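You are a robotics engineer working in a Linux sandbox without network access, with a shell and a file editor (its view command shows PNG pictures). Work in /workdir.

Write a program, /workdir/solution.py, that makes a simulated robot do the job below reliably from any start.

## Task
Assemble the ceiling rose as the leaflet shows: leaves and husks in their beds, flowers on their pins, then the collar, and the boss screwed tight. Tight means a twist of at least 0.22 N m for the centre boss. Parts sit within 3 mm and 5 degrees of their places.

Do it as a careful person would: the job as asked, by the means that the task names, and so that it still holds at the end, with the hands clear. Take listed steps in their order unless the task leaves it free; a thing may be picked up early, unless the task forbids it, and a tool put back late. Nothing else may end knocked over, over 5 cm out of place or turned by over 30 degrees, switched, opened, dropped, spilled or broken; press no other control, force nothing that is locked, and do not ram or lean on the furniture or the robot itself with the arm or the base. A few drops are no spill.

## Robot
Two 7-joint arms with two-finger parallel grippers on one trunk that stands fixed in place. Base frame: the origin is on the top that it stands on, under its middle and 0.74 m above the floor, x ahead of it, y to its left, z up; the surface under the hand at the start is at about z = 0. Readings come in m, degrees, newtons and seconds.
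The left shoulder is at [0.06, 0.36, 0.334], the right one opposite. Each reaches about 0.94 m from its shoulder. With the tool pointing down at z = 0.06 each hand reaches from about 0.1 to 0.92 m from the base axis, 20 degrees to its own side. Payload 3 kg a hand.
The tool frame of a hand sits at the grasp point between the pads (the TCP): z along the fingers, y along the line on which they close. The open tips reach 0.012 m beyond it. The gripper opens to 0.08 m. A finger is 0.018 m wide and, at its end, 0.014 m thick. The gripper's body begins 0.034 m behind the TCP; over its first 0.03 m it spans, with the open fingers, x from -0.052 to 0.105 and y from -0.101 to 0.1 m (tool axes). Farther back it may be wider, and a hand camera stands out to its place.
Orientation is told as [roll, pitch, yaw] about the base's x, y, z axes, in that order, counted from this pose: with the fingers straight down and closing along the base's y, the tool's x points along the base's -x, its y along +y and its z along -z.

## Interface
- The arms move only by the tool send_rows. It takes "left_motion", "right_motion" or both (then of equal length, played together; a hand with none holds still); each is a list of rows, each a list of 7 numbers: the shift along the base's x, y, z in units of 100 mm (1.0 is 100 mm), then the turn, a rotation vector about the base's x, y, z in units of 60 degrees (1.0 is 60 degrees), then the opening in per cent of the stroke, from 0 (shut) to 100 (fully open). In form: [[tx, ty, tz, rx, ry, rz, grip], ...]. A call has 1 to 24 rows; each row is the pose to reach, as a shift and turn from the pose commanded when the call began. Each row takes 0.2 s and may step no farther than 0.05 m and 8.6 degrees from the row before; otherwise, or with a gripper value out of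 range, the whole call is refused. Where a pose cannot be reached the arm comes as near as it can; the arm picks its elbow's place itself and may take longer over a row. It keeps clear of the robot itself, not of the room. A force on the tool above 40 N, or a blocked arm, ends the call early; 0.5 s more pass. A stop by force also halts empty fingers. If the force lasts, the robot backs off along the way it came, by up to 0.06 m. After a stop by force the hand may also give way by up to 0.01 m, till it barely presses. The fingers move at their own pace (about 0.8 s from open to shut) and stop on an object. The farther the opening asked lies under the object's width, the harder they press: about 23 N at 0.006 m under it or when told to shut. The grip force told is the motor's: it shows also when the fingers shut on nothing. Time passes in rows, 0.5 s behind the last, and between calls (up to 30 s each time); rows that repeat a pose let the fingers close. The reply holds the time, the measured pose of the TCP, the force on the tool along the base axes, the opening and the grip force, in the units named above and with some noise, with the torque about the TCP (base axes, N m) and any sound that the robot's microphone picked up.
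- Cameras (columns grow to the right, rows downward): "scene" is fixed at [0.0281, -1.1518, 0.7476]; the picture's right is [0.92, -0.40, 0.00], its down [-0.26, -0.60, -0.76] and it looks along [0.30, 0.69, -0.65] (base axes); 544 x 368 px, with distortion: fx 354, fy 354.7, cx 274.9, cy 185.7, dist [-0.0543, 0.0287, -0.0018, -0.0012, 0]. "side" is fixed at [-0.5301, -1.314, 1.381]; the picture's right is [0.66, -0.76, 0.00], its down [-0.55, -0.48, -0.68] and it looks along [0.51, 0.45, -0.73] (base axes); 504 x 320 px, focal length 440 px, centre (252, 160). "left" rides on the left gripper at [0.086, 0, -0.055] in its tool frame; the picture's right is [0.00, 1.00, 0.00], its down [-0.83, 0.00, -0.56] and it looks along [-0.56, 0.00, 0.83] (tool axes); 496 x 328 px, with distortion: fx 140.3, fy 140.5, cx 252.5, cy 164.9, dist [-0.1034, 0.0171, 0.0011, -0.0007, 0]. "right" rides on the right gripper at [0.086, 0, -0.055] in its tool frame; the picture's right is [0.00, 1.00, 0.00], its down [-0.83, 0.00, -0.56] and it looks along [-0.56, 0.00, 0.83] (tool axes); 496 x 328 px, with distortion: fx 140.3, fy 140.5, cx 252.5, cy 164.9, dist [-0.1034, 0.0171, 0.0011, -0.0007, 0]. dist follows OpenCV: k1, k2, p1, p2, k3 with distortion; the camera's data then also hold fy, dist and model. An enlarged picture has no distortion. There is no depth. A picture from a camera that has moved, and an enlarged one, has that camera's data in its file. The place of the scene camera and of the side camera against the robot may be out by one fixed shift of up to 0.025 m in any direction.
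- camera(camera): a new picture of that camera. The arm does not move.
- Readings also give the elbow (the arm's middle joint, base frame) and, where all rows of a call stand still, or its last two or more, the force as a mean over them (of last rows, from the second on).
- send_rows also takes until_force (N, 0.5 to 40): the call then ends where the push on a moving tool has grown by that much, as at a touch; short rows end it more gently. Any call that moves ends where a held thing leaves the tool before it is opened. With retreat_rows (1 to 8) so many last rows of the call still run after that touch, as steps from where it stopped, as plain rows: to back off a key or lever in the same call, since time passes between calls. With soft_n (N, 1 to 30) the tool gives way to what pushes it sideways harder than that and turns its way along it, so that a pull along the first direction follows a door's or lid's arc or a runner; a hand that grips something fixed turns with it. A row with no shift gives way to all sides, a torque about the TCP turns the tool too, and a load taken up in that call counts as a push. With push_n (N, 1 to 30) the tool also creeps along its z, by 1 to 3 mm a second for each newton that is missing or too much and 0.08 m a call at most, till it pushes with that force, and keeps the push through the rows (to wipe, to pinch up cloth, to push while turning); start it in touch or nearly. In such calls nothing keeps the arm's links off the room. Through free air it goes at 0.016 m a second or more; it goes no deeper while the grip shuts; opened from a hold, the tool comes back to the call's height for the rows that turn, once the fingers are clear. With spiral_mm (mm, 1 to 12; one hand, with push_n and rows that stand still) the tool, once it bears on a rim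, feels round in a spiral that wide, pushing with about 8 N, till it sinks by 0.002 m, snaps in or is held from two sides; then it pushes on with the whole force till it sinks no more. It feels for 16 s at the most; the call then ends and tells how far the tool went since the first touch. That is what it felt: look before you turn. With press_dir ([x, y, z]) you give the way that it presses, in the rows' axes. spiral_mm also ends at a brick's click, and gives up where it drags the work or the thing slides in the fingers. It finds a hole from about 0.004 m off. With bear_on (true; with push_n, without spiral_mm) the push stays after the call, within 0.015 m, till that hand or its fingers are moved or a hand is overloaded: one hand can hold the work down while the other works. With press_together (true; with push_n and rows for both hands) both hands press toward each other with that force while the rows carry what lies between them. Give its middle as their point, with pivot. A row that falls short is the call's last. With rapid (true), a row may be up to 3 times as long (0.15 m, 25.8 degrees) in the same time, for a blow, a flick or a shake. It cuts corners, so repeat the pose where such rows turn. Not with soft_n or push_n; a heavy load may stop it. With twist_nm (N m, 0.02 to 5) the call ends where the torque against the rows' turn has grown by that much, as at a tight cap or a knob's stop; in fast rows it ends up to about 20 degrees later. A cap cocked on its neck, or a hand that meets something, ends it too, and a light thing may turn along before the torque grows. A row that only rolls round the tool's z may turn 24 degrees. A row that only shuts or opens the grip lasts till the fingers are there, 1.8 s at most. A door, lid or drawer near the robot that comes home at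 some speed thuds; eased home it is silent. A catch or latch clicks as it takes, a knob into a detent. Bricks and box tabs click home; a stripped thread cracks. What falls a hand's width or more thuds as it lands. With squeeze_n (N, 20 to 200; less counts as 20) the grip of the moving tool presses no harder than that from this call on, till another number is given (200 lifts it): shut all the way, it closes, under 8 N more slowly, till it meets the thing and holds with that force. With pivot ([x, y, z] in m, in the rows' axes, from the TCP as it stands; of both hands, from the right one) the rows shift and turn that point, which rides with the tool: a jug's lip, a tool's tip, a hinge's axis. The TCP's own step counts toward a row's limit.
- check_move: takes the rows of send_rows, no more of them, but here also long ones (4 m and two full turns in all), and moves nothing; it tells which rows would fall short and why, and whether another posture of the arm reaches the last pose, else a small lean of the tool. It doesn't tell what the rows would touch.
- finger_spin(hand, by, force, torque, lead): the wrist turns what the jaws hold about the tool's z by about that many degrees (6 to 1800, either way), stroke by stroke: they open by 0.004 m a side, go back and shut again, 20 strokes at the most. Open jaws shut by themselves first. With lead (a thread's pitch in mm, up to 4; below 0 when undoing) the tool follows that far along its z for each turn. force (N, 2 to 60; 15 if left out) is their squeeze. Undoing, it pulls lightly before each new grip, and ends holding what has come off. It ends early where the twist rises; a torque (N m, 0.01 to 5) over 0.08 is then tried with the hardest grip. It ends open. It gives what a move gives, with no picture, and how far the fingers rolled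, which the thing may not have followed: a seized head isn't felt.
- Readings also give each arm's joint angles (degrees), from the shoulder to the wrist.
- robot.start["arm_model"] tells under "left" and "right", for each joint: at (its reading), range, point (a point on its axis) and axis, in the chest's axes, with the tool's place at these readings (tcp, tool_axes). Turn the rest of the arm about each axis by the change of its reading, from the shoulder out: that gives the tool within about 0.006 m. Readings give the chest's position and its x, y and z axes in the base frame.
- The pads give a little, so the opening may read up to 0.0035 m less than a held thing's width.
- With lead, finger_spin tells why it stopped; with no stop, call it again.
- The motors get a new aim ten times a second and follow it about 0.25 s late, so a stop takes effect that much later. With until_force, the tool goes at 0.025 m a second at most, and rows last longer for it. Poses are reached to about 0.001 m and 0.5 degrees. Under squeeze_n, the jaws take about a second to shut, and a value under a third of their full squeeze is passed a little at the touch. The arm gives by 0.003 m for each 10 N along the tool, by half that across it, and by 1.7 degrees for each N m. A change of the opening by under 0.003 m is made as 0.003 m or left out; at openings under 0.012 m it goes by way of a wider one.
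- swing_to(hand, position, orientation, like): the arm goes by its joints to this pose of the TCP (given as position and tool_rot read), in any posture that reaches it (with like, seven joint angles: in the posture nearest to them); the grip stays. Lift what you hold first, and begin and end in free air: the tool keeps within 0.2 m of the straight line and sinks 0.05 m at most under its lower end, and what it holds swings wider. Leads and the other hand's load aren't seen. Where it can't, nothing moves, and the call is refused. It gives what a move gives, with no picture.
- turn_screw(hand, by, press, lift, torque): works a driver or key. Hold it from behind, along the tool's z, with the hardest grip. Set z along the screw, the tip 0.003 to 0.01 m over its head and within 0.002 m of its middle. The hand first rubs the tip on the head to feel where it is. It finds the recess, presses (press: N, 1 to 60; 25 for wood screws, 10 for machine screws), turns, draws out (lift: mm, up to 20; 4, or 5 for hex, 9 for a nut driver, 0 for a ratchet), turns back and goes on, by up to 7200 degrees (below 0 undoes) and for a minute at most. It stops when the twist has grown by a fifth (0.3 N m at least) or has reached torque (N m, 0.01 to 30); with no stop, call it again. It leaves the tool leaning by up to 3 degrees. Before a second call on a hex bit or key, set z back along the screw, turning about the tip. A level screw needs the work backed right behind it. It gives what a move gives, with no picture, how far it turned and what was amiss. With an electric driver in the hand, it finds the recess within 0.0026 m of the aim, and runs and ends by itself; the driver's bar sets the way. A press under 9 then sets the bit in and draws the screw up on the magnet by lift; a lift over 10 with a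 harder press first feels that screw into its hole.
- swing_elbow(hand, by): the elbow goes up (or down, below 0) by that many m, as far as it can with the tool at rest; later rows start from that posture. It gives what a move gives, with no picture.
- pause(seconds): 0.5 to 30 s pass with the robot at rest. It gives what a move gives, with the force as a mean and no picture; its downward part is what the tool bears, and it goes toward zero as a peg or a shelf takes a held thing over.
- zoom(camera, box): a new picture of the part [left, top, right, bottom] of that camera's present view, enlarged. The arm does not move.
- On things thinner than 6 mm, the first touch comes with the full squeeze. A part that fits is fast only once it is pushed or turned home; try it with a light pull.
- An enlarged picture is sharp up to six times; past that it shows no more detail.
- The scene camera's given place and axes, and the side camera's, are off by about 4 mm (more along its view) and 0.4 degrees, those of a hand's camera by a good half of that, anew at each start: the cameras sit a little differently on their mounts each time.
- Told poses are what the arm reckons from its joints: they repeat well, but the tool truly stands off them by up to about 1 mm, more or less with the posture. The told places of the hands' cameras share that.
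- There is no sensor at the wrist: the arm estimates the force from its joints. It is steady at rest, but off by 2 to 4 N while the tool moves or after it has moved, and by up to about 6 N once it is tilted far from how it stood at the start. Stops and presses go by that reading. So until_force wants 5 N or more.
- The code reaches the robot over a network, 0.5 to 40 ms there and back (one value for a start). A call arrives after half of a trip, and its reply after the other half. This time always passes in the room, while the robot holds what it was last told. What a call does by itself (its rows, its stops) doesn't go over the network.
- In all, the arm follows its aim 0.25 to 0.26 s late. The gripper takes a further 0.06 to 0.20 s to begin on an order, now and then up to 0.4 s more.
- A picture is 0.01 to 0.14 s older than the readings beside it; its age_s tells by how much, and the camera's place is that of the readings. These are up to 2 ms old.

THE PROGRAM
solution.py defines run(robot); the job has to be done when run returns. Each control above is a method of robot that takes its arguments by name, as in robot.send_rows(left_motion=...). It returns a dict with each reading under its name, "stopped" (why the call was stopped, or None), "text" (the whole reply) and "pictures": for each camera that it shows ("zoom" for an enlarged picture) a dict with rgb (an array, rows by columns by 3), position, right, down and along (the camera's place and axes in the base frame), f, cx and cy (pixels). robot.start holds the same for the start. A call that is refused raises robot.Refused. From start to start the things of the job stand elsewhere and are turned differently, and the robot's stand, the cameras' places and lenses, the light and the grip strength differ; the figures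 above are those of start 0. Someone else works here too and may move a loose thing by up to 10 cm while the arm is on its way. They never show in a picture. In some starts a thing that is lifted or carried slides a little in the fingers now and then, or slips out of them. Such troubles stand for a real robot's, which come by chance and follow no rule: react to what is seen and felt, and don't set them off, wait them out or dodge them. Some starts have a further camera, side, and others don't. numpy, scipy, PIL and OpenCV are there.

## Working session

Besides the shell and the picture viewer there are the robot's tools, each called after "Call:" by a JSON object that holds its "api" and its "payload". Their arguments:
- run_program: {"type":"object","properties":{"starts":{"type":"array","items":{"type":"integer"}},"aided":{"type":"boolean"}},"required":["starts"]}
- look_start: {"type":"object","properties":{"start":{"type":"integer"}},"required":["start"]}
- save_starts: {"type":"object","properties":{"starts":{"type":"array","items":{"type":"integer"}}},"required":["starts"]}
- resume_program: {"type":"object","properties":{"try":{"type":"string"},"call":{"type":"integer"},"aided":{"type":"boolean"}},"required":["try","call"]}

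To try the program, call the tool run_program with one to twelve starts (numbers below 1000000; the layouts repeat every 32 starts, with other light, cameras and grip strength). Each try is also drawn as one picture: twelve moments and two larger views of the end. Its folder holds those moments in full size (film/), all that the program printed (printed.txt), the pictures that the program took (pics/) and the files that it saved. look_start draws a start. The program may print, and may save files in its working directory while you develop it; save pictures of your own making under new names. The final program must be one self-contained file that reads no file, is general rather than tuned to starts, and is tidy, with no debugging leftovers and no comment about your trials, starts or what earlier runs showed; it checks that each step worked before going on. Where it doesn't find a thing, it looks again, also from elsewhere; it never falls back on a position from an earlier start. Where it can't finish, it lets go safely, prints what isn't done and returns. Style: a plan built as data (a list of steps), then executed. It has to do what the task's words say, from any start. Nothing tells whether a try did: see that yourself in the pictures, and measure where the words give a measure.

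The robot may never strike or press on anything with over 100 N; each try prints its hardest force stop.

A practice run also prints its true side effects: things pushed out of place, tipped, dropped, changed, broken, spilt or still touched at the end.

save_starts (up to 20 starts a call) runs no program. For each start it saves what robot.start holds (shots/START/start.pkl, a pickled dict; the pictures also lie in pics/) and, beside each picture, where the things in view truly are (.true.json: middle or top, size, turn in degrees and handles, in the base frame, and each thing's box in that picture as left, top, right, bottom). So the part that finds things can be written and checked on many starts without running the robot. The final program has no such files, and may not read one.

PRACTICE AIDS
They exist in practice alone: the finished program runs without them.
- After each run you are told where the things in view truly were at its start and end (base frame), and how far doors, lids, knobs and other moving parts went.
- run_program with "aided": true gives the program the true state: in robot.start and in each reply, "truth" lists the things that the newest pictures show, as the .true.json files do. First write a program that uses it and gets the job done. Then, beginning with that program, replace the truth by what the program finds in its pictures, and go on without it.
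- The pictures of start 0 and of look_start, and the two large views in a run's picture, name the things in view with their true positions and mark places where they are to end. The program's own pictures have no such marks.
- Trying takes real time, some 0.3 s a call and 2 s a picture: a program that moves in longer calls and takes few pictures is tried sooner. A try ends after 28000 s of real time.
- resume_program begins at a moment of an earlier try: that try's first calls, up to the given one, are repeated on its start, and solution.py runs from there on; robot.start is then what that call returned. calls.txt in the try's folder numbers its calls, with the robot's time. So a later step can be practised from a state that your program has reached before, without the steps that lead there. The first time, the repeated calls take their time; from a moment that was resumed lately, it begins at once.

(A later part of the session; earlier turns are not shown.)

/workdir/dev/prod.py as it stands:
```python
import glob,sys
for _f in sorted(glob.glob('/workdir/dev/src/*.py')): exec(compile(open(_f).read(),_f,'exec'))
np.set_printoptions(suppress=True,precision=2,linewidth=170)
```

```bash
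cd /workdir/dev && cat mock.py; cat dv.py; cat smoke.py; cat plantest.py
```

```text
# mock.py SEED RUN... : the job's logic on a kinematic stand-in for the robot, with an oracle for the pictures
import prod,time,traceback
from plantest import *
class Refused(Exception): pass
class Mock:
    Refused=Refused
    def __init__(s,sc,rng,drop=0):
        s.sc=sc;s.rng=rng;s.drop=drop;s.q={'left':np.array([31.2,25.1,4.8,90.6,-2.3,64.5,36.6]),'right':np.array([-18.4,-20.3,0.5,138.7,0.2,61.5,-18.])}
        s.gap={k:.08 for k in SIDES};s.held={k:None for k in SIDES};s.t=0;s.n=0;s.notes=[]
        s.start=s.reply();s.start['pictures']={k:dict(f=140.3,cx=252,cy=165,rgb=np.zeros((328,496,3),np.uint8)) for k in SIDES}
    def pose(s,k): return link_poses(k,s.q[k])[6]
    def reply(s,stopped=None):
        r=dict(stopped=stopped,text='',time_s=s.t);s.n+=1
        for k in SIDES:
            P=s.pose(k);r.update({k+'_position':P[:3,3],k+'_tool_rot':Rotation.from_matrix(P[:3,:3]@POINTING_DOWN).as_euler('xyz',degrees=True),k+'_finger_gap':s.gap[k],k+'_joint angles':s.q[k],k+'_force':np.zeros(3),k+'_gripper_force':0})
        return r
    def rest(s,p):
        on=apart(p.pose,s.sc.plate)
        return 0 if on>.156 else .0215 if on>.01 else .0415 if p.kind is COLLAR else .0765
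    def settle(s,p,floor=None):
        up=p.kind.settled(p.pose[2,:3]);m=p.middle()
        if up[2]>.99 and floor is None:
            q=p.upright().pose;p.pose=raised(q,min(s.rest(p),max(p.pose[2,3],0)+.002) if p.kind is BOSS else s.rest(p));return
        R=Rotation.align_vectors([(0,0,1)],[p.pose[:3,:3]@up])[0].as_matrix()@p.pose[:3,:3]
        p.pose=frame(m-R[:,2]*p.kind.waist*MM,R);p.pose=raised(p.pose,(floor or 0)-carry(p.pose,p.kind.surface)[...,2].min());p.pose=p.grounded().pose
        s.notes.append(f'~{p.kind.name} {tilt(p.pose):.0f} {(p.middle()/MM).round()}')
    def moved(s,k,what):
        P=s.pose(k)
        if s.held[k]:
            p,off=s.held[k];p.pose=P@off;d=apart(p.pose,s.sc.plate)
            if p.pose[2,3]>.06 and s.rng.random()<s.drop and (d>.21 or .06<d<.14) and all(apart(p.pose,o.pose)>(.07 if p.kind is LEAF or d>.2 else .04) for o in s.sc.loose if o is not p) and p.pose[0,3]<.48 and p.kind is not COLLAR:
                s.held[k]=None;s.gap[k]=0;p.pose=frame(p.pose[:3,3],Rotation.random(random_state=s.rng).as_matrix());s.settle(p,0. if d>.2 else .0263);return 'the held thing left the tool'
    def hit(s,k,Q,what):
        so=s.sc.solids(without=s.held[k] and s.held[k][0])+ROBOT_STAND;L=link_poses(k,np.array(Q))
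        g=clearance(np.concatenate([arm_balls(L,range(2,7)),carry_balls(L[6],np.r_[HAND_BALLS,finger_balls(s.gap[k])])],axis=1),so).min()
        if g<-.0015: s.notes.append(f'HIT {what} {k} {g/MM:.0f} at {(L[6][-1,:3,3]/MM).round()}')
    def check_move(s,**k): return dict(text='ok')
    def send_rows(s,left_motion=None,right_motion=None,**o):
        k='left' if left_motion else 'right';R=np.array(left_motion or right_motion);P=s.pose(k);Q=[]
        d=np.diff(np.r_[np.zeros((1,7)),R],axis=0)
        assert len(R)<=24 and length(d[:,:3]).max()<=.5 and length(d[:,3:6]).max()*60<=8.6 and 0<=R[-1,6]<=100,R
        for r in R:
            T=frame(P[:3,3]+r[:3]/10,Rotation.from_rotvec(r[3:6]*60,degrees=True).as_matrix()@P[:3,:3]);s.q[k]=follow(k,[s.q[k]],T)[0][0];Q.append(s.q[k]);s.t+=.2
            if joint_room(s.q[k])<-3: s.notes.append('LIMIT')
            st=s.moved(k,'rows')
            if st: return s.reply(st)
        s.hit(k,Q,'rows');g=R[-1,6]*.0008;P=s.pose(k);s.t+=.5
        if s.held[k] and g>s.gap[k]: s.settle(s.held[k][0]);s.held[k]=None
        if g==0 and not s.held[k] and s.gap[k]>0:
            for p in sorted(s.sc.loose,key=lambda p:length(p.middle()-P[:3,3])):
                if length(p.middle()-P[:3,3])<.038:
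                    ws=np.array([sg*p.pose[:3,:3]@w for _,w,_ in p.kind.spans for sg in (1,-1)]);w=ws[(ws@P[:3,1]).argmax()]
                    pv=frame(carry(p.pose,(p.kind.spans[0][0]*MM,0,p.kind.waist*MM)));p.pose=pv@frame(axes=Rotation.align_vectors([P[:3,1]],[w])[0].as_matrix())@inverse(pv)@p.pose
                    y=carry(inverse(P)@p.pose,p.kind.bulk[-1 if p.kind is COLLAR else 0])[:,1]
                    p.pose=frame(-P[:3,1]*(y.max()+y.min())/2)@p.pose;s.gap[k]=np.ptp(y)-.001;s.held[k]=(p,inverse(P)@p.pose);break
        if not s.held[k]: s.gap[k]=g
        return s.reply()
    def swing_to(s,hand,like,**o):
        Q=np.linspace(s.q[hand],like,20);s.t+=3;s.hit(hand,Q,'swing')
        for q in Q:
            s.q[hand]=q;st=s.moved(hand,'swing')
            if st: return s.reply(st)
        return s.reply()
    def finger_spin(s,hand,**o):
        b=[p for p in s.sc.loose if p.kind is BOSS][0];s.q[hand]=follow(hand,[s.q[hand]],raised(s.pose(hand),.0675-b.pose[2,3]))[0][0];b.pose[2,3]=.0675;s.gap[hand]=.055;return s.reply('the twist at the wrist rose to the torque asked for')
    def zoom(s,camera,box):
        C=s.pose(camera)@CAMERA;z=62/(box[2]-box[0])
        return dict(text='',pictures=dict(zoom=dict(position=C[:3,3],right=C[:3,0],down=C[:3,1],along=C[:3,2],f=140.3*z,cx=(252-box[0])*z,cy=(165-box[1])*z,rgb=np.zeros((41,62,3),np.uint8))))
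def trial(run_,seed):
    rng=np.random.default_rng(seed);sc=real(run_);R=Mock(sc,rng,.01*(seed>0));noisy=lambda P:nudged(P,np.r_[rng.normal(0,.3,2),0,0,0,rng.normal(0,.1)])
    sees=lambda v,p:sample(v.hidden,v.project(p.middle()),1)<.5
    prod.spot_plate=lambda v:sc.plate[:3,3].copy();prod.find_plate=lambda *a,**k:noisy(sc.plate);prod.find_leaflet=lambda *a:sc.leaflet
    prod.true_mount=lambda v,p:(np.zeros(6),p) if len(v)>=3 else 1/0
    prod.find_parts=lambda v,*a,**k:[Part(p.kind,noisy(p.pose)) for p in sc.loose if sees(v,p) and not p.askew()]
    prod.find_again=lambda v,q,*a,**k:next((Part(p.kind,noisy(p.pose)) for p in sc.loose if p.kind is q.kind and apart(p.pose,q.pose)<.008 and tilt(p.pose)<5),None)
    prod.plaster_patches=lambda v,h:[(p.middle()[None,:2],p.kind.pink) for p in sc.loose if sees(v,p)]
    prod.find_stray=lambda V,k,spot,kn:next(((Part(k,noisy(p.pose)).grounded(),.8) for p in sc.loose if p.kind is k and length((p.middle()-spot)[:2])<.04 and all(length(p.middle()-o.middle())>.01 for o in kn)),(Part(k,np.eye(4)),0))
    prod.find_in_hand=lambda v,tool,ld,gap:nearest(alike([h for h in R.held.values() if h][0][1],ld.kind),ld.pose)
    prod.boss_height=lambda v,p:[p for p in sc.loose if p.kind is BOSS][0].pose[2,3]/MM
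    prod.print=lambda *a:R.notes.append(' '.join(map(str,a))[:90]);t=time.time()
    try: prod.run(R)
    except Exception: R.notes.append(traceback.format_exc()[-700:])
    print(run_,f'{R.t:.0f}s sim {R.n} calls {time.time()-t:.0f}s cpu',"\n  ".join([""]+R.notes),flush=True)
if __name__=='__main__':
    for r in sys.argv[2:]: trial(r,int(sys.argv[1]))
from prod import *
import pickle
from lg import mont
def load(run):
    L=pickle.load(open(f'/workdir/runs/{run}/log.pkl','rb'))
    if L and 'cast' not in L[0]:
        C={}
        for e in L:
            if 'check_camera' in e['tag']:
                v=rv(dict(e,cast=0)).without([carry(e['plate'],PLATE_DISC)]);C.setdefault(e['side'],[]).append(np.median(v.tint[v.hidden==0]))
        for e in L: e['cast']=np.median(C[e['side']])
    return L
def mkview(e,mount=np.zeros(6)):
    T=e[2];return View(dict(position=T[:3,3],right=T[:3,0],down=T[:3,1],along=T[:3,2],f=e[3],cx=e[4][0],cy=e[4][1],rgb=e[5]),mount)
def grey(a,lo,hi): return np.repeat(np.clip((a-lo)/(hi-lo)*255,0,255).astype(np.uint8)[...,None],3,2)
def dots(im,px,col=(0,255,0)):
    for u,v in np.round(px).astype(int):
        if 0<=u<im.shape[1] and 0<=v<im.shape[0]: im[v,u]=col
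    return im
KIND={k.name:k for k in KINDS}
def rv(e):
    v=View(e['pic'],e['mount'],e['cast']);v.hidden=np.unpackbits(e['hidden'])[:v.shape[0]*v.shape[1]].reshape(v.shape);v.rgb=(255*(e['pic']['rgb']/255.)**.75).astype(np.uint8);return v
def scene_of(e): return Scene(e['plate'],e['leaflet'],[Part(KIND[k],p) for k,p in e['loose']],[Place(KIND[k],p) for k,p in e['filled']])
def overlay(v,model,pose,reach=.8,col=(0,255,0)):
    dots(v.rgb,in_sight(v,model,pose)[1],(255,0,0));dots(v.rgb,trace(v,model,pose,reach)[1],col);return v.rgb
rvg=rv
def _rvg(e):
    v=rv(e);sc=scene_of(e)
    if sc.plate is not None: v.gold=v.cover([carry(sc.plate,drum(PLATE_RADIUS-3,FLOOR))])>v.cover(sc.on_plate()[2:])
    return v
# runs the built solution.py on the mock
import sys,os;sys.path.insert(0,'/workdir/dev');os.chdir('/tmp')
import mock,prod
exec(compile(open('/workdir/solution.py').read(),'solution.py','exec'),prod.__dict__)
import plantest,dv
for m in (mock,plantest,dv):
    for k in ('LEAF','HUSK','FLOWER','COLLAR','BOSS','KINDS','Part','Scene'): setattr(m,k,getattr(prod,k))
dv.KIND.update({k.name:k for k in prod.KINDS})
mock.trial('014_start15',1)
import os,time
from dv import *
def places(): return [s.details[0] for s in make_plan() if s.action is Job.fit_part]
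KN={'long plaster leaf':LEAF,'small plaster husk':HUSK,'plaster flower':FLOWER}
def real(run):
    if run.isdigit():
        os.chdir('/workdir');from l2 import things
        T=things(int(run));sc=Scene();P=lambda t:frame((*t['centre'][:2],0),rot(2,t['yaw']))
        sc.plate=P([t for t in T if 'backplate' in t['name']][0]);sc.loose=[Part(KN[t['name']],P(t)) for t in T if t['name'] in KN]
        sc.leaflet=frame((.522,sc.plate[1,3]+.04,0));return sc
    f=f'/workdir/runs/{run}/scene.pkl'
    if not os.path.exists(f):
        L=[e for e in load(run) if ('look_over' in e['tag'] or 'overviews' in e['tag'])][:8];job=Job.__new__(Job);job.scene=sc=scene_of(L[0])
        for e in L: job.note_parts(rv(e))
        pickle.dump(dict(plate=sc.plate,leaflet=sc.leaflet,loose=[(p.kind.name,p.pose) for p in sc.loose],filled=[]),open(f,'wb'))
    return scene_of(pickle.load(open(f,'rb')))
pitch=lambda p:f'{np.degrees(np.arcsin(p[2,0])):.0f}'
def mkjob(sc):
    job=Job.__new__(Job);job.scene=sc;job.arms=[Arm(None,s,{}) for s in SIDES];job.mishaps=[];job.survey=lambda:0;return job
def simulate(sc):
    out=[];job=mkjob(sc)
    for pl in places():
        for _ in range(6):
            t=time.time()
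            try: m=job.choose(pl)
            except Setback:
                ps=[p for p in sc.loose if p.kind is pl.kind];out+=['NO '+pl.kind.name+str([(p.pose[:2,3]/MM).astype(int) for p in ps])]*bool(ps);ps and sc.forget(ps[0]);break
            p=m.part;at=f'{p.kind.name[0]}{(p.pose[:2,3]/MM).astype(int)}{m.arm.side[0]}';t=f'({time.time()-t:.0f}s)'
            if m.goal[2,3]<MM: p.pose=m.goal;out+=[f"R{at}{pitch(m.grasp.pose)}{step_between(m.grasp.pose,m.grasp.onset).round() if m.grasp.onset is not m.grasp.pose else ''}:{m.cost:.0f}"+t]
            else:
                sc.forget(p);out+=[f"{at}{pitch(m.grasp.pose)}:{m.cost:.0f}"+t]*int(m.cost>12);break
        sc.filled.append(pl)
    return ' '.join(out)
if __name__=='__main__':
  for s in sys.argv[1:]:
    t=time.time();sc=real(s);print(s,[sum(p.kind is k for p in sc.loose) for k in KINDS],((sc.leaflet-sc.plate)[:2,3]/MM).round(),simulate(sc),f'{time.time()-t:.0f}s',flush=True)
```

```bash
cd /workdir/runs && ls | tail -40; grep -n -E "REFUSED|PRINT" 021_start11/trace.txt | cut -c1-330 | head -30
```

```text
014_start15
014_start16
014_start3
014_start31
014_start7
015_start16
015_start7
016_start39
016_start40
016_start44
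016_start48
016_start50
016_start57
016_start59
016_start61
017_start39
017_start40
017_start44
017_start48
017_start50
017_start57
017_start59
017_start61
018_start13
018_start17
018_start19
018_start20
018_start22
019_start59
020_start61
021_start10
021_start11
021_start14
021_start18
021_start2
021_start21
021_start4
021_start5
021_start6
021_start9
1:23s #14 REFUSED swing_to it found no way there; nothing moved [ 10. -55.   0. 100.   0. 110. -45.]
4:100s #66 REFUSED swing_to it found no way there; nothing moved [ 10. -55.   0. 100.   0. 110. -45.]
7:110s #75 REFUSED swing_to it found no way there; nothing moved [ 10. -55.   0. 100.   0. 110. -45.]
12:136s #91 PRINT fit leaf 1: a leaf has slipped out of the fingers
25:194s #127 REFUSED swing_to it found no way there; nothing moved [ 10. -55.   0. 100.   0. 110. -45.]
49:295s #190 REFUSED swing_to it found no way there; nothing moved [  95.5   45.8 -112.5  145.5   33.8   92.1  -24.3]
60:337s #217 REFUSED swing_to it found no way there; nothing moved [  91.4   66.3 -105.8  150.7   34.2   74.6  -89.8]
61:337s #218 REFUSED swing_to it found no way there; nothing moved [  76.9   60.7 -109.6  129.3   25.7   83.7  -90.9]
62:337s #219 REFUSED swing_to it found no way there; nothing moved [  91.4   66.3 -105.8  150.7   34.2   74.6  -89.8]
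63:337s #220 REFUSED swing_to it found no way there; nothing moved [  76.9   60.7 -109.6  129.3   25.7   83.7  -90.9]
64:348s #228 PRINT fit leaf 5: the right arm finds no free way
65:348s #229 REFUSED swing_to it found no way there; nothing moved [  76.9   60.7 -109.6  129.3   25.7   83.7  -90.9]
66:350s #231 REFUSED swing_to it found no way there; nothing moved [  91.4   66.3 -105.8  150.7   34.2   74.6  -89.8]
67:350s #232 REFUSED swing_to it found no way there; nothing moved [  76.9   60.7 -109.6  129.3   25.7   83.7  -90.9]
68:350s #233 REFUSED swing_to it found no way there; nothing moved [  91.4   66.3 -105.8  150.7   34.2   74.6  -89.8]
69:350s #234 REFUSED swing_to it found no way there; nothing moved [  76.9   60.7 -109.6  129.3   25.7   83.7  -90.9]
70:361s #242 PRINT fit leaf 5: the right arm finds no free way
109:588s #353 PRINT fit leaf 5: the leaf does not go into its place
135:743s #425 REFUSED swing_to it found no way there; nothing moved [  35.8   62.5 -113.9  157.8   75.9  122.3   21.4]
136:743s #426 REFUSED swing_to it found no way there; nothing moved [  30.3   57.7 -116.2  137.9   79.1  125.9   37.1]
137:746s #428 REFUSED swing_to it found no way there; nothing moved [  36.1   62.6 -108.1  167.6   76.3  118.2   11.2]
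138:746s #429 REFUSED swing_to it found no way there; nothing moved [  35.8   62.5 -113.9  157.8   75.9  122.3   21.4]
139:746s #430 REFUSED swing_to it found no way there; nothing moved [  30.3   57.7 -116.2  137.9   79.1  125.9   37.1]
140:746s #431 REFUSED swing_to it found no way there; nothing moved [  36.1   62.6 -108.1  167.6   76.3  118.2   11.2]
141:746s #432 REFUSED swing_to it found no way there; nothing moved [  35.8   62.5 -113.9  157.8   75.9  122.3   21.4]
142:746s #433 REFUSED swing_to it found no way there; nothing moved [  30.3   57.7 -116.2  137.9   79.1  125.9   37.1]
143:756s #441 PRINT fit leaf 5: the right arm finds no free way
144:756s #442 REFUSED swing_to it found no way there; nothing moved [  35.8   62.5 -113.9  157.8   75.9  122.3   21.4]
145:756s #443 REFUSED swing_to it found no way there; nothing moved [  30.3   57.7 -116.2  137.9   79.1  125.9   37.1]
146:759s #445 REFUSED swing_to it found no way there; nothing moved [  36.1   62.6 -108.1  167.6   76.3  118.2   11.2]
```

```bash
cd /workdir/runs && cat 021_start*/trace.txt 020_start*/trace.txt 2>/dev/null | grep REFUSED | sed -E 's/^[0-9]+s #[0-9]+ //' | cut -c1-170 | sed -E 's/[-0-9.]+/N/g' | sort | uniq -c | sort -rn | head; head -c 1500 021_start11/calls.txt
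```

```text
    128 REFUSED swing_to it found no way there; nothing moved [ N N   N N   N N N]
     16 REFUSED swing_to it found no way there; nothing moved [  N   N N  N   N  N   N]
     10 REFUSED swing_to it found no way there; nothing moved [  N   N N  N   N   N  N]
      5 REFUSED swing_to it found no way there; nothing moved [ N  N   N  N  N  N N]
      5 REFUSED swing_to it found no way there; nothing moved [ N   N N  N   N   N  N]
      5 REFUSED swing_to it found no way there; nothing moved [  N   N N  N   N    N  N]
      5 REFUSED swing_to it found no way there; nothing moved [  N   N  N  N   N  N   N]
      4 REFUSED swing_to it found no way there; nothing moved [ N  N   N  N  N  N  N ]
      4 REFUSED swing_to it found no way there; nothing moved [  N   N N  N    N   N  N]
      4 REFUSED swing_to it found no way there; nothing moved [  N   N N  N    N   N   N]
1 1.9 s send_rows
2 3.9 s send_rows
3 7.0 s swing_to
4 10.9 s swing_to
5 11.6 s send_rows
6 11.6 s zoom
7 13.8 s swing_to
8 14.5 s send_rows
9 14.5 s zoom
10 20.2 s swing_to
11 21.9 s swing_to
12 22.6 s send_rows
13 22.6 s zoom
14 25.2 s swing_to
15 27.0 s swing_to
16 30.3 s swing_to
17 31.0 s send_rows
18 31.0 s zoom
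19 36.5 s swing_to
20 37.2 s send_rows
21 37.2 s zoom
22 41.3 s swing_to
23 42.0 s send_rows
24 42.0 s zoom
25 46.0 s swing_to
26 49.4 s swing_to
27 50.1 s send_rows
28 50.1 s zoom
29 56.9 s swing_to
30 57.6 s send_rows
31 57.6 s zoom
32 60.9 s swing_to
33 61.6 s send_rows
34 61.6 s zoom
35 64.5 s swing_to
36 65.2 s send_rows
37 65.3 s zoom
38 67.0 s swing_to
39 67.8 s send_rows
40 67.8 s zoom
41 72.6 s swing_to
42 73.3 s send_rows
43 73.3 s zoom
44 80.1 s swing_to
45 80.9 s send_rows
46 80.9 s zoom
47 83.6 s swing_to
48 85.0 s send_rows
49 85.0 s zoom
50 87.3 s swing_to
51 88.0 s send_rows
52 88.0 s zoom
53 91.1 s swing_to
54 91.8 s send_rows
55 91.8 s zoom
56 93.8 s swing_to
57 94.5 s send_rows
58 94.5 s zoom
59 97.0 s swing_to
60 97.7 s send_rows
61 97.7 s zoom
62 99.5 s swing_to
63 100.2 s send_rows
64 100.2 s zoom
65 103.2 s swing_to
66 104.3 s swing_to
67 107.0 s swing_to
68 107.7 s send_rows
69 107.7 s zoom
70 109.4 s swing_to
71 110.1 s send_rows
72 110.1 s zoom
73 113.6 s swing_to
74 114.6 s swing_to
75 117.2 s swing_to
76 118.2 s send_rows
77 118.2 s zoom
78 119.5 s send_rows
79 119.5 s check_move
80 121.4 s send_rows
81 123.6 s send_rows
82 127.2 s se
```

```bash
cd /workdir/dev && cat ed.py mkres.py exp9.py exp12.py; cat exp11.py | head -30; cp -r src /tmp/src_v21
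```

```text
def sub(f,*pairs):
    p='/workdir/dev/'+(f if f.endswith('.py') else 'src/'+f+'.py');s=open(p).read()
    for a,b in zip(pairs[::2],pairs[1::2]):
        if isinstance(a,tuple):
            i=s.index(a[0]);j=s.index(a[1],i+1) if a[1] else len(s);s=s[:i]+b+s[j:]
        else:
            assert s.count(a)==1,(s.count(a),a);s=s.replace(a,b)
    open(p,'w').write(s)
# mkres.py RUN LOGINDEX : writes res.py, which restores the job's state of that picture
from dv import *
import base64
L=load(sys.argv[1]);i=int(sys.argv[2]);e=L[i]
st={k:e[k] for k in ('plate','leaflet','loose','filled','load','side')}
st['mounts']={x['side']:x['mount'] for x in L}
if 'mounts' in e: st['mounts']=e['mounts']
st['casts']={x['side']:x['cast'] for x in L}
open('res.py','w').write(f'''
import base64
_ST=pickle.loads(base64.b64decode({base64.b64encode(pickle.dumps(st))!r}))
def restore(robot):
    robot.start['pictures']={{c:robot._r.camera(camera=c)['pictures'][c] for c in SIDES}}
    job=Job(robot);K={{k.name:k for k in KINDS}};s=_ST
    job.scene=Scene(s['plate'],s['leaflet'],[Part(K[k],p) for k,p in s['loose']],[Place(K[k],p) for k,p in s['filled']])
    for a in job.arms:
        a.mount=s['mounts'][a.side];a.cast=s['casts'][a.side];a.opening=float(a.read('finger_gap'))
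        if s['load'] and a.side==s['side']: a.load=Part(K[s['load'][0]],s['load'][1]);a.opening=0
    return job
''')
print('call',e['n'],e['tag'])
def _run(robot):
    job=Job(robot);bad=0
    for st in make_plan():
        st.tries=min(st.tries,5)
        if not carry_out(job,st): print('FAILED',st.title);bad+=1
        if bad>2: break
    job.clear_hands()
# deliberate drops, to practise the recovery
_hover=Job.hover
def _drop(job,arm,rng,tumble):
    P=arm.pose;so=job.scene.solids()
    for _ in range(30):
        T=nudged(P,np.r_[rng.uniform(-30,30,2),0,rng.uniform(-25,25)*tumble,rng.uniform(-50,50)*tumble,rng.uniform(-40,40)])
        q=np.array([arm.read('joint angles')]);ok=True
        for t in between(P,T,np.linspace(.1,1,10)):
            q,r=follow(arm.side,q,t);ok&=r[0] and joint_room(q[0])>3 and np.min(arm.room(q,so))>.02 and clearance(carry_balls(t,np.r_[HAND_BALLS,arm.load.skin()]),so+ROBOT_STAND)>.015
        if ok and arm.can_glide(T): arm.glide(T);break
    tr('DROP',arm.load.kind.name,arm.held().pose[:3,3]/MM,round(tilt(arm.held().pose)))
    arm.set_fingers(.08);arm.set_fingers(0)
def hover(job,arm,reach):
    rng=_S.setdefault('rng',np.random.default_rng(int(abs(job.robot.start['left_position'][1])*1e4)))
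    go=arm.load and sys._getframe(1).f_code.co_name=='seat' and rng.random()<(DROP_RATE if arm.load.kind.count>1 else .3) and _S.get('drops',0)<5
    if go: _S['drops']=_S.get('drops',0)+1
    if go and rng.random()<.45 and arm.pose[1,3]>job.scene.plate[1,3]-.45 and arm.pose[0,3]>.15: _drop(job,arm,rng,1)
    _hover(job,arm,reach)
    if go and arm.load and arm.load.kind.count>1: _drop(job,arm,rng,.4)
Job.hover=hover
DROP_RATE=.18
def run(robot):
    from PIL import Image
    robot.start['pictures']={c:robot.camera(camera=c)['pictures'][c] for c in SIDES}
    job=Job(robot);arm=job.arms[1];ims=[];g=float(arm.read('finger_gap'));down=arm.pose[2,3]>.08
    arm.opening=g if down else 0
    def snap():
        r=robot.zoom(camera='right',box=[160,60,345,200] if down else [170,100,335,215]);im=r['pictures']['zoom']['rgb'].copy()
        cv2.putText(im,f"z {arm.pose[2,3]*1000:.0f} gap {arm.read('finger_gap')*1000:.1f} F {arm.read('gripper_force')}",(4,16),0,.55,(0,255,0),1);ims.append(cv2.resize(im,(372,243)))
    snap()
    if down:
        P=arm.pose;G=frame(P[:3,2]*(.06,.06,0))@raised(P,-HOVER);arm.set_fingers(.053);snap()
        for T in between(P,raised(G,.025),(.25,.5,.75,1))+[raised(G,.012),G]: arm.glide(T,stride=.01);snap()
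        for o in (.04,.034,.02,0): arm.set_fingers(o);snap()
    else:
        for d in (3,3,3,4,4,5,6,8,10,20,30): arm.glide(raised(arm.pose,d*MM),stride=.012);snap()
    Image.fromarray(np.vstack([np.hstack(ims[i:i+4]) for i in (0,4,8)])).save('seq.png')
```

```bash
cd /workdir/runs && grep -n -E "DROP|STRAY|ASKEW|PRINT|aside" 021_start4/trace.txt | cut -c1-220 | head -50
```

```text
55:282s #192  aside [386.7 -57.5  21.4] tool tilt 20 part tilt 0 cost 1.1
62:320s #212 PRINT fit leaf 5: a leaf has slipped out of the fingers
63:340s #226  STRAY p50 3 leaf [398.2 -57.6  20. ] -> [395.2 -58.2   9.5] tilt 0 merit 0.85
83:413s #270  aside [386.2 -58.3  20.1] tool tilt 10 part tilt 0 cost 1.1
89:453s #293 DROP leaf [382.9 -33.4 109.4] 36
90:456s #295 PRINT fit leaf 6: a leaf has slipped out of the fingers
91:473s #307  STRAY p62 3 leaf [391.5 -53.6  20. ] -> [393.6 -51.9  10.9] tilt 179 merit 0.76
92:473s #307 == leaf right [393.8 -52.1] -> [392.3 -53.4  49.6] pitch -20 ASKEW 179 w38 ROUGH cost 27.0
96:507s #317  aside [390.  -52.   65.3] tool tilt 90 part tilt 70 cost 12.2
98:538s #335  STRAY p66 3 leaf [399.5 -57.7   9.5] -> [376.  -43.6   9.5] tilt 0 merit 0.77
166:774s #488 DROP husk [ 429.6 -430.7  120.8] 6
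168:777s #490 PRINT fit husk 6: a husk has slipped out of the fingers
169:791s #502  STRAY p101 3 husk [ 426.5 -430.7   20. ] -> [ 428.7 -428.5   33.3] tilt 1 merit 0.79
170:791s #502 == husk right [ 428.7 -428.4] -> [400.  -99.5   0. ] pitch 20 ASKEW 1 w19 ROUGH cost 8.8
173:821s #511 PRINT fit husk 6: a husk has escaped the fingers
174:835s #523  STRAY p105 3 husk [ 429.3 -429.8   20. ] -> [ 428.6 -428.7   33.5] tilt 1 merit 0.78
175:835s #523 == husk right [ 428.6 -428.5] -> [400.  -99.5   0. ] pitch 30 ASKEW 1 w19 ROUGH cost 8.8
178:864s #532 PRINT fit husk 6: a husk has escaped the fingers
179:880s #544  STRAY p109 3 husk [ 427.3 -427.6   20. ] -> [ 428.6 -428.6   31.2] tilt 1 merit 0.74
180:880s #544 == husk right [ 428.7 -428.7] -> [400.  -99.5   0. ] pitch -30 ASKEW 1 w19 ROUGH cost 12.3
183:914s #553 PRINT fit husk 6: a husk has escaped the fingers
184:931s #565  STRAY p113 3 husk [ 427.1 -430.8   20. ] -> [ 428.7 -428.8   34. ] tilt 0 merit 0.72
185:931s #565 == husk left [ 428.7 -428.7] -> [400.  -99.5   0. ] pitch 42 ASKEW 0 w19 ROUGH cost 13.4
189:967s #577 PRINT fit husk 6: a husk has escaped the fingers
190:967s #577 PRINT FAILED fit husk 6
191:984s #590  STRAY p117 3 husk [ 429.2 -429.3   20. ] -> [ 428.6 -428.5   33.6] tilt 1 merit 0.76
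192:984s #590 == husk right [ 428.6 -428.4] -> [400.  -99.5   0. ] pitch -20 ASKEW 1 w19 ROUGH cost 14.8
195:1020s #601 PRINT fit flower 1: a husk has escaped the fingers
196:1035s #613  STRAY p121 3 husk [ 426.9 -428.1   20. ] -> [ 428.7 -428.6   33.3] tilt 1 merit 0.78
197:1035s #613 == husk right [ 428.7 -428.4] -> [400.  -99.5   0. ] pitch -20 ASKEW 1 w19 ROUGH cost 19.0
200:1069s #622 PRINT fit flower 1: a husk has escaped the fingers
201:1084s #635  STRAY p125 3 husk [ 427.8 -431.    20. ] -> [ 428.8 -428.6   31. ] tilt 0 merit 0.76
202:1084s #635 == husk right [ 428.8 -428.6] -> [400.  -99.5   0. ] pitch 42 ASKEW 0 w19 ROUGH cost 14.5
205:1113s #644 PRINT fit flower 1: a husk has escaped the fingers
206:1128s #656  STRAY p129 3 husk [ 428.7 -428.7   20. ] -> [ 428.7 -428.6   33.4] tilt 1 merit 0.72
207:1128s #656 == husk right [ 428.7 -428.4] -> [400.  -99.5   0. ] pitch 42 ASKEW 1 w19 ROUGH cost 19.3
210:1159s #665 PRINT fit flower 1: a husk has escaped the fingers
211:1175s #677  STRAY p133 3 husk [ 426.3 -429.4   20. ] -> [ 428.5 -428.5   31.2] tilt 1 merit 0.74
212:1175s #677 == husk left [ 428.5 -428.4] -> [400.  -99.5   0. ] pitch 42 ASKEW 1 w19 ROUGH cost 24.2
215:1209s #687 PRINT fit flower 1: a husk has escaped the fingers
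216:1209s #687 PRINT FAILED fit flower 1
217:1228s #700  STRAY p137 3 husk [ 428.2 -430.8   20. ] -> [ 428.5 -428.5   33.5] tilt 0 merit 0.74
218:1228s #700 == husk right [ 428.5 -428.4] -> [400.  -99.5   0. ] pitch 20 ASKEW 0 w19 ROUGH cost 23.3
222:1255s #710  aside [ 396.3 -102.1   28.1] tool tilt 20 part tilt 0 cost 1.0
271:1433s #826 DROP flower [ 398.8 -469.4  127.7] 9
273:1436s #828 PRINT fit flower 6: a flower has slipped out of the fingers
274:1449s #840  STRAY p163 3 flower [ 394.2 -455.4   20. ] -> [ 395.6 -456.4   31. ] tilt 0 merit 0.64
276:1449s #840 == flower right [ 395.6 -456.4] -> [320.  -59.7  -0. ] pitch 0 ASKEW 0 w33 ROUGH cost 8.1
279:1480s #849 PRINT fit flower 6: a flower has slipped out of the fingers
280:1495s #862  STRAY p167 3 flower [ 411.7 -461.4   20. ] -> [ 413.9 -459.6   38.4] tilt 91 merit 0.57
```

```bash
cd /workdir/runs && sed -n '166,180p;216,226p;271,330p' 021_start4/trace.txt | cut -c1-200; cat ../dev/show.py
```

```text
774s #488 DROP husk [ 429.6 -430.7  120.8] 6
774s #489 send_rows None ['heard: thud']
777s #490 PRINT fit husk 6: a husk has slipped out of the fingers
791s #502  STRAY p101 3 husk [ 426.5 -430.7   20. ] -> [ 428.7 -428.5   33.3] tilt 1 merit 0.79
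791s #502 == husk right [ 428.7 -428.4] -> [400.  -99.5   0. ] pitch 20 ASKEW 1 w19 ROUGH cost 8.8
814s #509 send_rows stopped in row 11 (right hand): the force on the tool changed by as much as was asked; the comm []
817s #509  lower False [ 0.5 -0.1  5.4] F [-2.1 -0.9 -0.2]
821s #511 PRINT fit husk 6: a husk has escaped the fingers
835s #523  STRAY p105 3 husk [ 429.3 -429.8   20. ] -> [ 428.6 -428.7   33.5] tilt 1 merit 0.78
835s #523 == husk right [ 428.6 -428.5] -> [400.  -99.5   0. ] pitch 30 ASKEW 1 w19 ROUGH cost 8.8
858s #530 send_rows stopped in row 10 (right hand): the force on the tool changed by as much as was asked; the comm []
861s #530  lower False [-0.2  0.4  4. ] F [-2.6  0.9  2.8]
864s #532 PRINT fit husk 6: a husk has escaped the fingers
880s #544  STRAY p109 3 husk [ 427.3 -427.6   20. ] -> [ 428.6 -428.6   31.2] tilt 1 merit 0.74
880s #544 == husk right [ 428.7 -428.7] -> [400.  -99.5   0. ] pitch -30 ASKEW 1 w19 ROUGH cost 12.3
1209s #687 PRINT FAILED fit flower 1
1228s #700  STRAY p137 3 husk [ 428.2 -430.8   20. ] -> [ 428.5 -428.5   33.5] tilt 0 merit 0.74
1228s #700 == husk right [ 428.5 -428.4] -> [400.  -99.5   0. ] pitch 20 ASKEW 0 w19 ROUGH cost 23.3
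1251s #707  lower True [ 0.9 -0.4  2.6] F [ 0.1 -1.8  5.8]
1252s #708  shut 17.4 30.3
1255s #710  load p138 True [-0.3  0.9  0.5 -1.   0.7  2.7] gap 17.4
1255s #710  aside [ 396.3 -102.1   28.1] tool tilt 20 part tilt 0 cost 1.0
1265s #716  lower True [ 0.6 -0.4  0.8] F [1.2 0.9 2.8]
1270s #719 == flower right [ 250.2 -536.7] -> [ 402.7 -231.    21.5] pitch 20   cost 6.0
1275s #722  part p139 [-0.5 -0.7  1.9]
1283s #727  lower True [ 0.1  0.1 -0.3] F [-0.1 -1.2  1.4]
1433s #826 DROP flower [ 398.8 -469.4  127.7] 9
1433s #827 send_rows None ['heard: thud']
1436s #828 PRINT fit flower 6: a flower has slipped out of the fingers
1449s #840  STRAY p163 3 flower [ 394.2 -455.4   20. ] -> [ 395.6 -456.4   31. ] tilt 0 merit 0.64
1449s #840  SEATED flower p163 [ 11.9 -14.5   1.5  -0.3  -0.1 -12. ] WRONG
1449s #840 == flower right [ 395.6 -456.4] -> [320.  -59.7  -0. ] pitch 0 ASKEW 0 w33 ROUGH cost 8.1
1472s #847  lower True [-0.3  0.1  0.6] F [-1.2  1.2  1.6]
1477s #848  shut 36.6 30.4
1480s #849 PRINT fit flower 6: a flower has slipped out of the fingers
1495s #862  STRAY p167 3 flower [ 411.7 -461.4   20. ] -> [ 413.9 -459.6   38.4] tilt 91 merit 0.57
1495s #862 == flower right [ 412.1 -467.3] -> [325.2 -59.7  10.3] pitch 0 ASKEW 91 w33 ROUGH cost 16.7
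1519s #869  lower True [ 0.1 -0.2  0.3] F [-1.9  2.4  2.4]
1520s #870  shut 30.099999999999998 29.8
1522s #872  load p168 True [ 1.1  0.9  0.4  0.1  0.2 -4.2] gap 30.099999999999998
1522s #872  aside [323.3 -60.6  17.6] tool tilt 50 part tilt 41 cost 5.6
1534s #878 send_rows stopped in row 12 (right hand): the force on the tool changed by as much as was asked; the comm []
1537s #878  lower False [0.2 0.3 0.6] F [0.8 0.8 3.5]
1552s #890  STRAY p171 3 flower [320.2 -59.4   8. ] -> [326.4 -60.    8. ] tilt 0 merit 0.7
1552s #890 == flower right [ 579.1 -645.1] -> [ 409.6 -444.1   21.5] pitch 0   cost 6.2
1564s #894  part p172 [-1.4 -1.2  1.2]
1573s #899  lower True [-0.3 -0.7  0.6] F [ 0.6 -0.3 -0.3]
1574s #900  shut 31.0 30.2
1582s #905  plate p173 [1.5 1.7 0.  0.1]
1582s #906  load p174 True [ 0.3  0.1 -0.2 -0.1 -0.2 -1.5] gap 31.0
1589s #910  lower True [0.7 0.4 0.7] F [-0.6  1.9  4.2]
1589s #911  load p175 True [ 0.3 -0.6 -0.2  0.  -0.3 -0.6] gap 31.0
1594s #915  plate p176 [ 0.1 -0.2 -0.   0. ]
1594s #915  SEATED flower p176 [ 0.6  0.2  0.  -0.   0.  -0. ] 
1594s #915 == husk right [ 400.5 -100.2] -> [ 388.7 -406.1   21.5] pitch 0   cost 10.2
1600s #918  part p177 [-1.7 -0.3  0. ]
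1609s #923  lower True [-0.3  0.4  0.4] F [-0.3  0.5  2.5]
1610s #924  shut 18.0 30.1
1618s #928  plate p178 [-1.3 -0.1  0.   0.1]
1618s #929  load p179 True [ 0.1  1.7 -0.2 -0.1  0.6  8.7] gap 17.7
1625s #933  lower True [ 0.6 -0.3  1.4] F [ 1.2 -1.3  3. ]
1625s #934  load p180 True [ 1.3  0.3 -0.2  0.1 -1.2  1.4] gap 17.7
1630s #938  plate p181 [-0.1 -0.4  0.   0.1]
1630s #938  SEATED husk p181 [-0.6  0.6  0.  -0.   0.  -0.8] 
1630s #938 == flower right [327.4 -59.9] -> [ 468.2 -334.2   21.5] pitch 0   cost 4.9
1634s #941  part p182 [0.1 0.7 0.3]
1643s #946  lower True [-0.2 -0.  -0.4] F [-1.   0.7  1.2]
1644s #947  shut 31.0 30.0
1649s #951  plate p183 [1.2 0.8 0.  0.1]
1649s #952  load p184 True [ 0.2  0.2 -0.  -0.  -0.4 -0.7] gap 31.0
1656s #956  lower True [0.1 0.2 0.5] F [ 0.9 -1.4  3.9]
1656s #957  load p185 True [ 0.1  0.1 -0.2 -0.1 -0.5 -0.4] gap 31.0
1662s #961  plate p186 [-0.3 -0.   0.   0. ]
1662s #961  SEATED flower p186 [ 0.3  0.4  0.  -0.  -0.   0. ] 
1664s #964  plate p187 [-0.6 -1.3  0.  -0. ]
1664s #964  SEATED leaf p187 [-1.4  0.5  0.   0.   0.   0.1] 
1664s #964  SEATED leaf p187 [-0.3 -0.3 -0.   0.   0.   0.7] 
1664s #964  SEATED leaf p187 [ 0.7  0.1 -0.  -0.   0.  -0.3] 
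1664s #964  SEATED leaf p187 [-0.9 -0.7  0.  -0.   0.   0. ] 
1664s #964  SEATED leaf p187 [-1.2 -0.8  0.   0.   0.  -0.4] 
1664s #964  SEATED leaf p187 [-1.3  0.4 -0.   0.   0.  -0. ] 
1664s #964  SEATED husk p187 [-0.8  0.1 -0.   0.   0.  -0.4] 
1664s #964  SEATED husk p187 [-0.2 -0.5  0.  -0.   0.   0.7] 
1664s #964  SEATED husk p187 [-1.2 -1.1  0.  -0.  -0.  -0. ] 
1664s #964  SEATED husk p187 [-0.7  0.1 -0.  -0.  -0.  -0.2] 
1677s #974  STRAY p190 3 husk [ 308.6 -409.4   32. ] -> [ 312.4 -410.6   33.8] tilt 61 merit 0.59
# show.py RUN idx... : recorded pictures with the state after each drawn in
from dv import *
ims=[];lab=[]
for a in sys.argv[1:]:
    if '_' in a: run=a;L=load(a);continue
    i=int(a);e=L[i];v=rv(e);n=L[min(i+1,len(L)-1)]
    if e['tag'].startswith('note_load'):
        ld=Part(KIND[e['load'][0]],e['load'][1]);p=find_in_hand(v,e['tool'],ld,e['gap'])
        overlay(v,partial(part_edges,ld.kind),e['tool']@(ld.pose if p is None else p))
    elif e['tag'].startswith('seat'):
        overlay(v,partial(plate_edges,scene_of(e).fittings()),n['plate'])
    ims.append(v.rgb);lab.append(f"{run}:{i} {e['tag']} #{e['n']}")
mont(ims,3,'a',lab)
```

```bash
cd /workdir/runs && sed -n '330,372p' 021_start4/trace.txt | cut -c1-200; grep -n "308.\|309\.\|307\." 021_start4/trace.txt | grep "==" | head -3; cd ../dev; export OMP_NUM_THREADS=1; python show.py 021_start4 99 100 101 187 188 189 190 191 192
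```

```text
1677s #974  STRAY p190 3 husk [ 308.6 -409.4   32. ] -> [ 312.4 -410.6   33.8] tilt 61 merit 0.59
1677s #974  SEATED husk p190 [  1.5  -4.9   7.2 -59.2 -14.3   1.4] WRONG
1677s #974 PRINT check leaves, husks and flowers: a husk does not sit in its place
1677s #974  SEATED husk p190 [  1.5  -4.9   7.2 -59.2 -14.3   1.4] WRONG
1711s #1000 REFUSED swing_to it found no way there; nothing moved [ 10. -55.   0. 100.   0. 110. -45.]
1720s #1008 survey [0, 0, 0, 1, 1]
1720s #1008 PRINT check leaves, husks and flowers: no husk was to be had
1720s #1009 REFUSED swing_to it found no way there; nothing moved [ 10. -55.   0. 100.   0. 110. -45.]
1735s #1023  STRAY p204 3 husk [ 311.7 -410.7   20. ] -> [ 312.5 -410.7   34. ] tilt 60 merit 0.73
1735s #1023  SEATED husk p204 [  1.5  -4.7   7.3 -58.7 -13.5   1.8] WRONG
1772s #1048 survey [0, 0, 0, 1, 1]
1772s #1048 PRINT check leaves, husks and flowers: no husk was to be had
1772s #1049 REFUSED swing_to it found no way there; nothing moved [ 10. -55.   0. 100.   0. 110. -45.]
1792s #1069  STRAY p218 3 husk [ 310.1 -410.1   20. ] -> [ 312.3 -411.6   34.6] tilt 62 merit 0.71
1792s #1069  SEATED husk p218 [  2.4  -4.6   8.2 -60.5 -13.5   2. ] WRONG
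1792s #1069 == husk right [ 303.3 -409.4] -> [407.4 -95.2  21.3] pitch 58 ASKEW 62 w22 ROUGH cost 55.3
1814s #1076  lower True [ 0.4 -0.3 -0. ] F [0.3 0.2 2.8]
1815s #1077  shut 22.0 30.1
1815s #1078 send_rows stopped in row 5 (right hand): the held thing left the tool; the commanded pose is now the meas []
1817s #1079 PRINT check leaves, husks and flowers: a husk has slipped out of the fingers
1832s #1092  STRAY p222 3 husk [ 317.8 -437.4   20. ] -> [ 321.4 -437.    38.4] tilt 110 merit 0.79
1832s #1092 == husk right [ 324.7 -446.3] -> [407.4 -95.2  23.5] pitch 20 ASKEW 110 w22 ROUGH cost 44.8
1856s #1099  lower True [0.5 0.1 0.4] F [ 0.4 -1.6  1.1]
1857s #1100  shut 21.4 30.3
1859s #1102  load p223 True [ 0.9 -0.2  0.1  1.5  0.6 -4.3] gap 21.4
1859s #1102  aside [ 410.  -103.7   37.9] tool tilt 40 part tilt 58 cost 20.2
1872s #1108  lower True [0.8 0.1 0. ] F [-0.5  1.6  2.9]
1887s #1120  STRAY p226 3 husk [400.8 -99.4  10.5] -> [386.6 -72.5   8.1] tilt 88 merit 0.8
1887s #1120 == husk right [376.9 -76.4] -> [400.  -96.2   2.7] pitch -20 ASKEW 88 w38 ROUGH cost 11.9
1911s #1127  lower True [0.2 0.1 0.1] F [-0.1 -0.4  0.7]
1913s #1128  shut 37.8 30.0
1915s #1130  load p227 True [ 4.1 -1.1 -3.   7.1 -1.1 20.6] gap 37.8
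1915s #1130  aside [398.6 -91.1  16.9] tool tilt 50 part tilt 29 cost 4.9
1930s #1136  lower True [0.2 0.2 1.2] F [ 0.5 -1.1  7.2]
1945s #1148  STRAY p230 3 husk [400.2 -99.2  10.5] -> [ 399.1 -115.7    8. ] tilt 94 merit 0.78
1945s #1148 == husk left [ 400.1 -126.1] -> [403.7 -97.4   3.5] pitch -20 ASKEW 94 w38 ROUGH cost 13.8
1972s #1156  lower True [-0.3 -0.3 -0. ] F [-0.1 -0.8  0.3]
1974s #1157  shut 37.8 29.7
1976s #1159  load p231 True [  3.7   0.4  -1.9  -5.9  -1.9 -16.6] gap 37.8
1976s #1159  aside [408.2 -95.8  23.1] tool tilt 60 part tilt 23 cost 10.3
1991s #1165  lower True [ 0.1  0.1 -0.2] F [0.5 0.2 0.9]
1999s #1170 REFUSED swing_to it found no way there; nothing moved [ 10. -55.   0. 100.   0. 110. -45.]
2012s #1181  STRAY p234 3 husk [400.1 -99.3  10.5] -> [403.3 -95.7  10.5] tilt 0 merit 0.91
151:716s #451 == husk right [ 493.2 -693.4] -> [ 307.5 -408.7   21.5] pitch 30   cost 11.0
373:2012s #1181 == husk left [403.3 -95.7] -> [ 308.6 -409.4   21.5] pitch 20   cost 11.7
```

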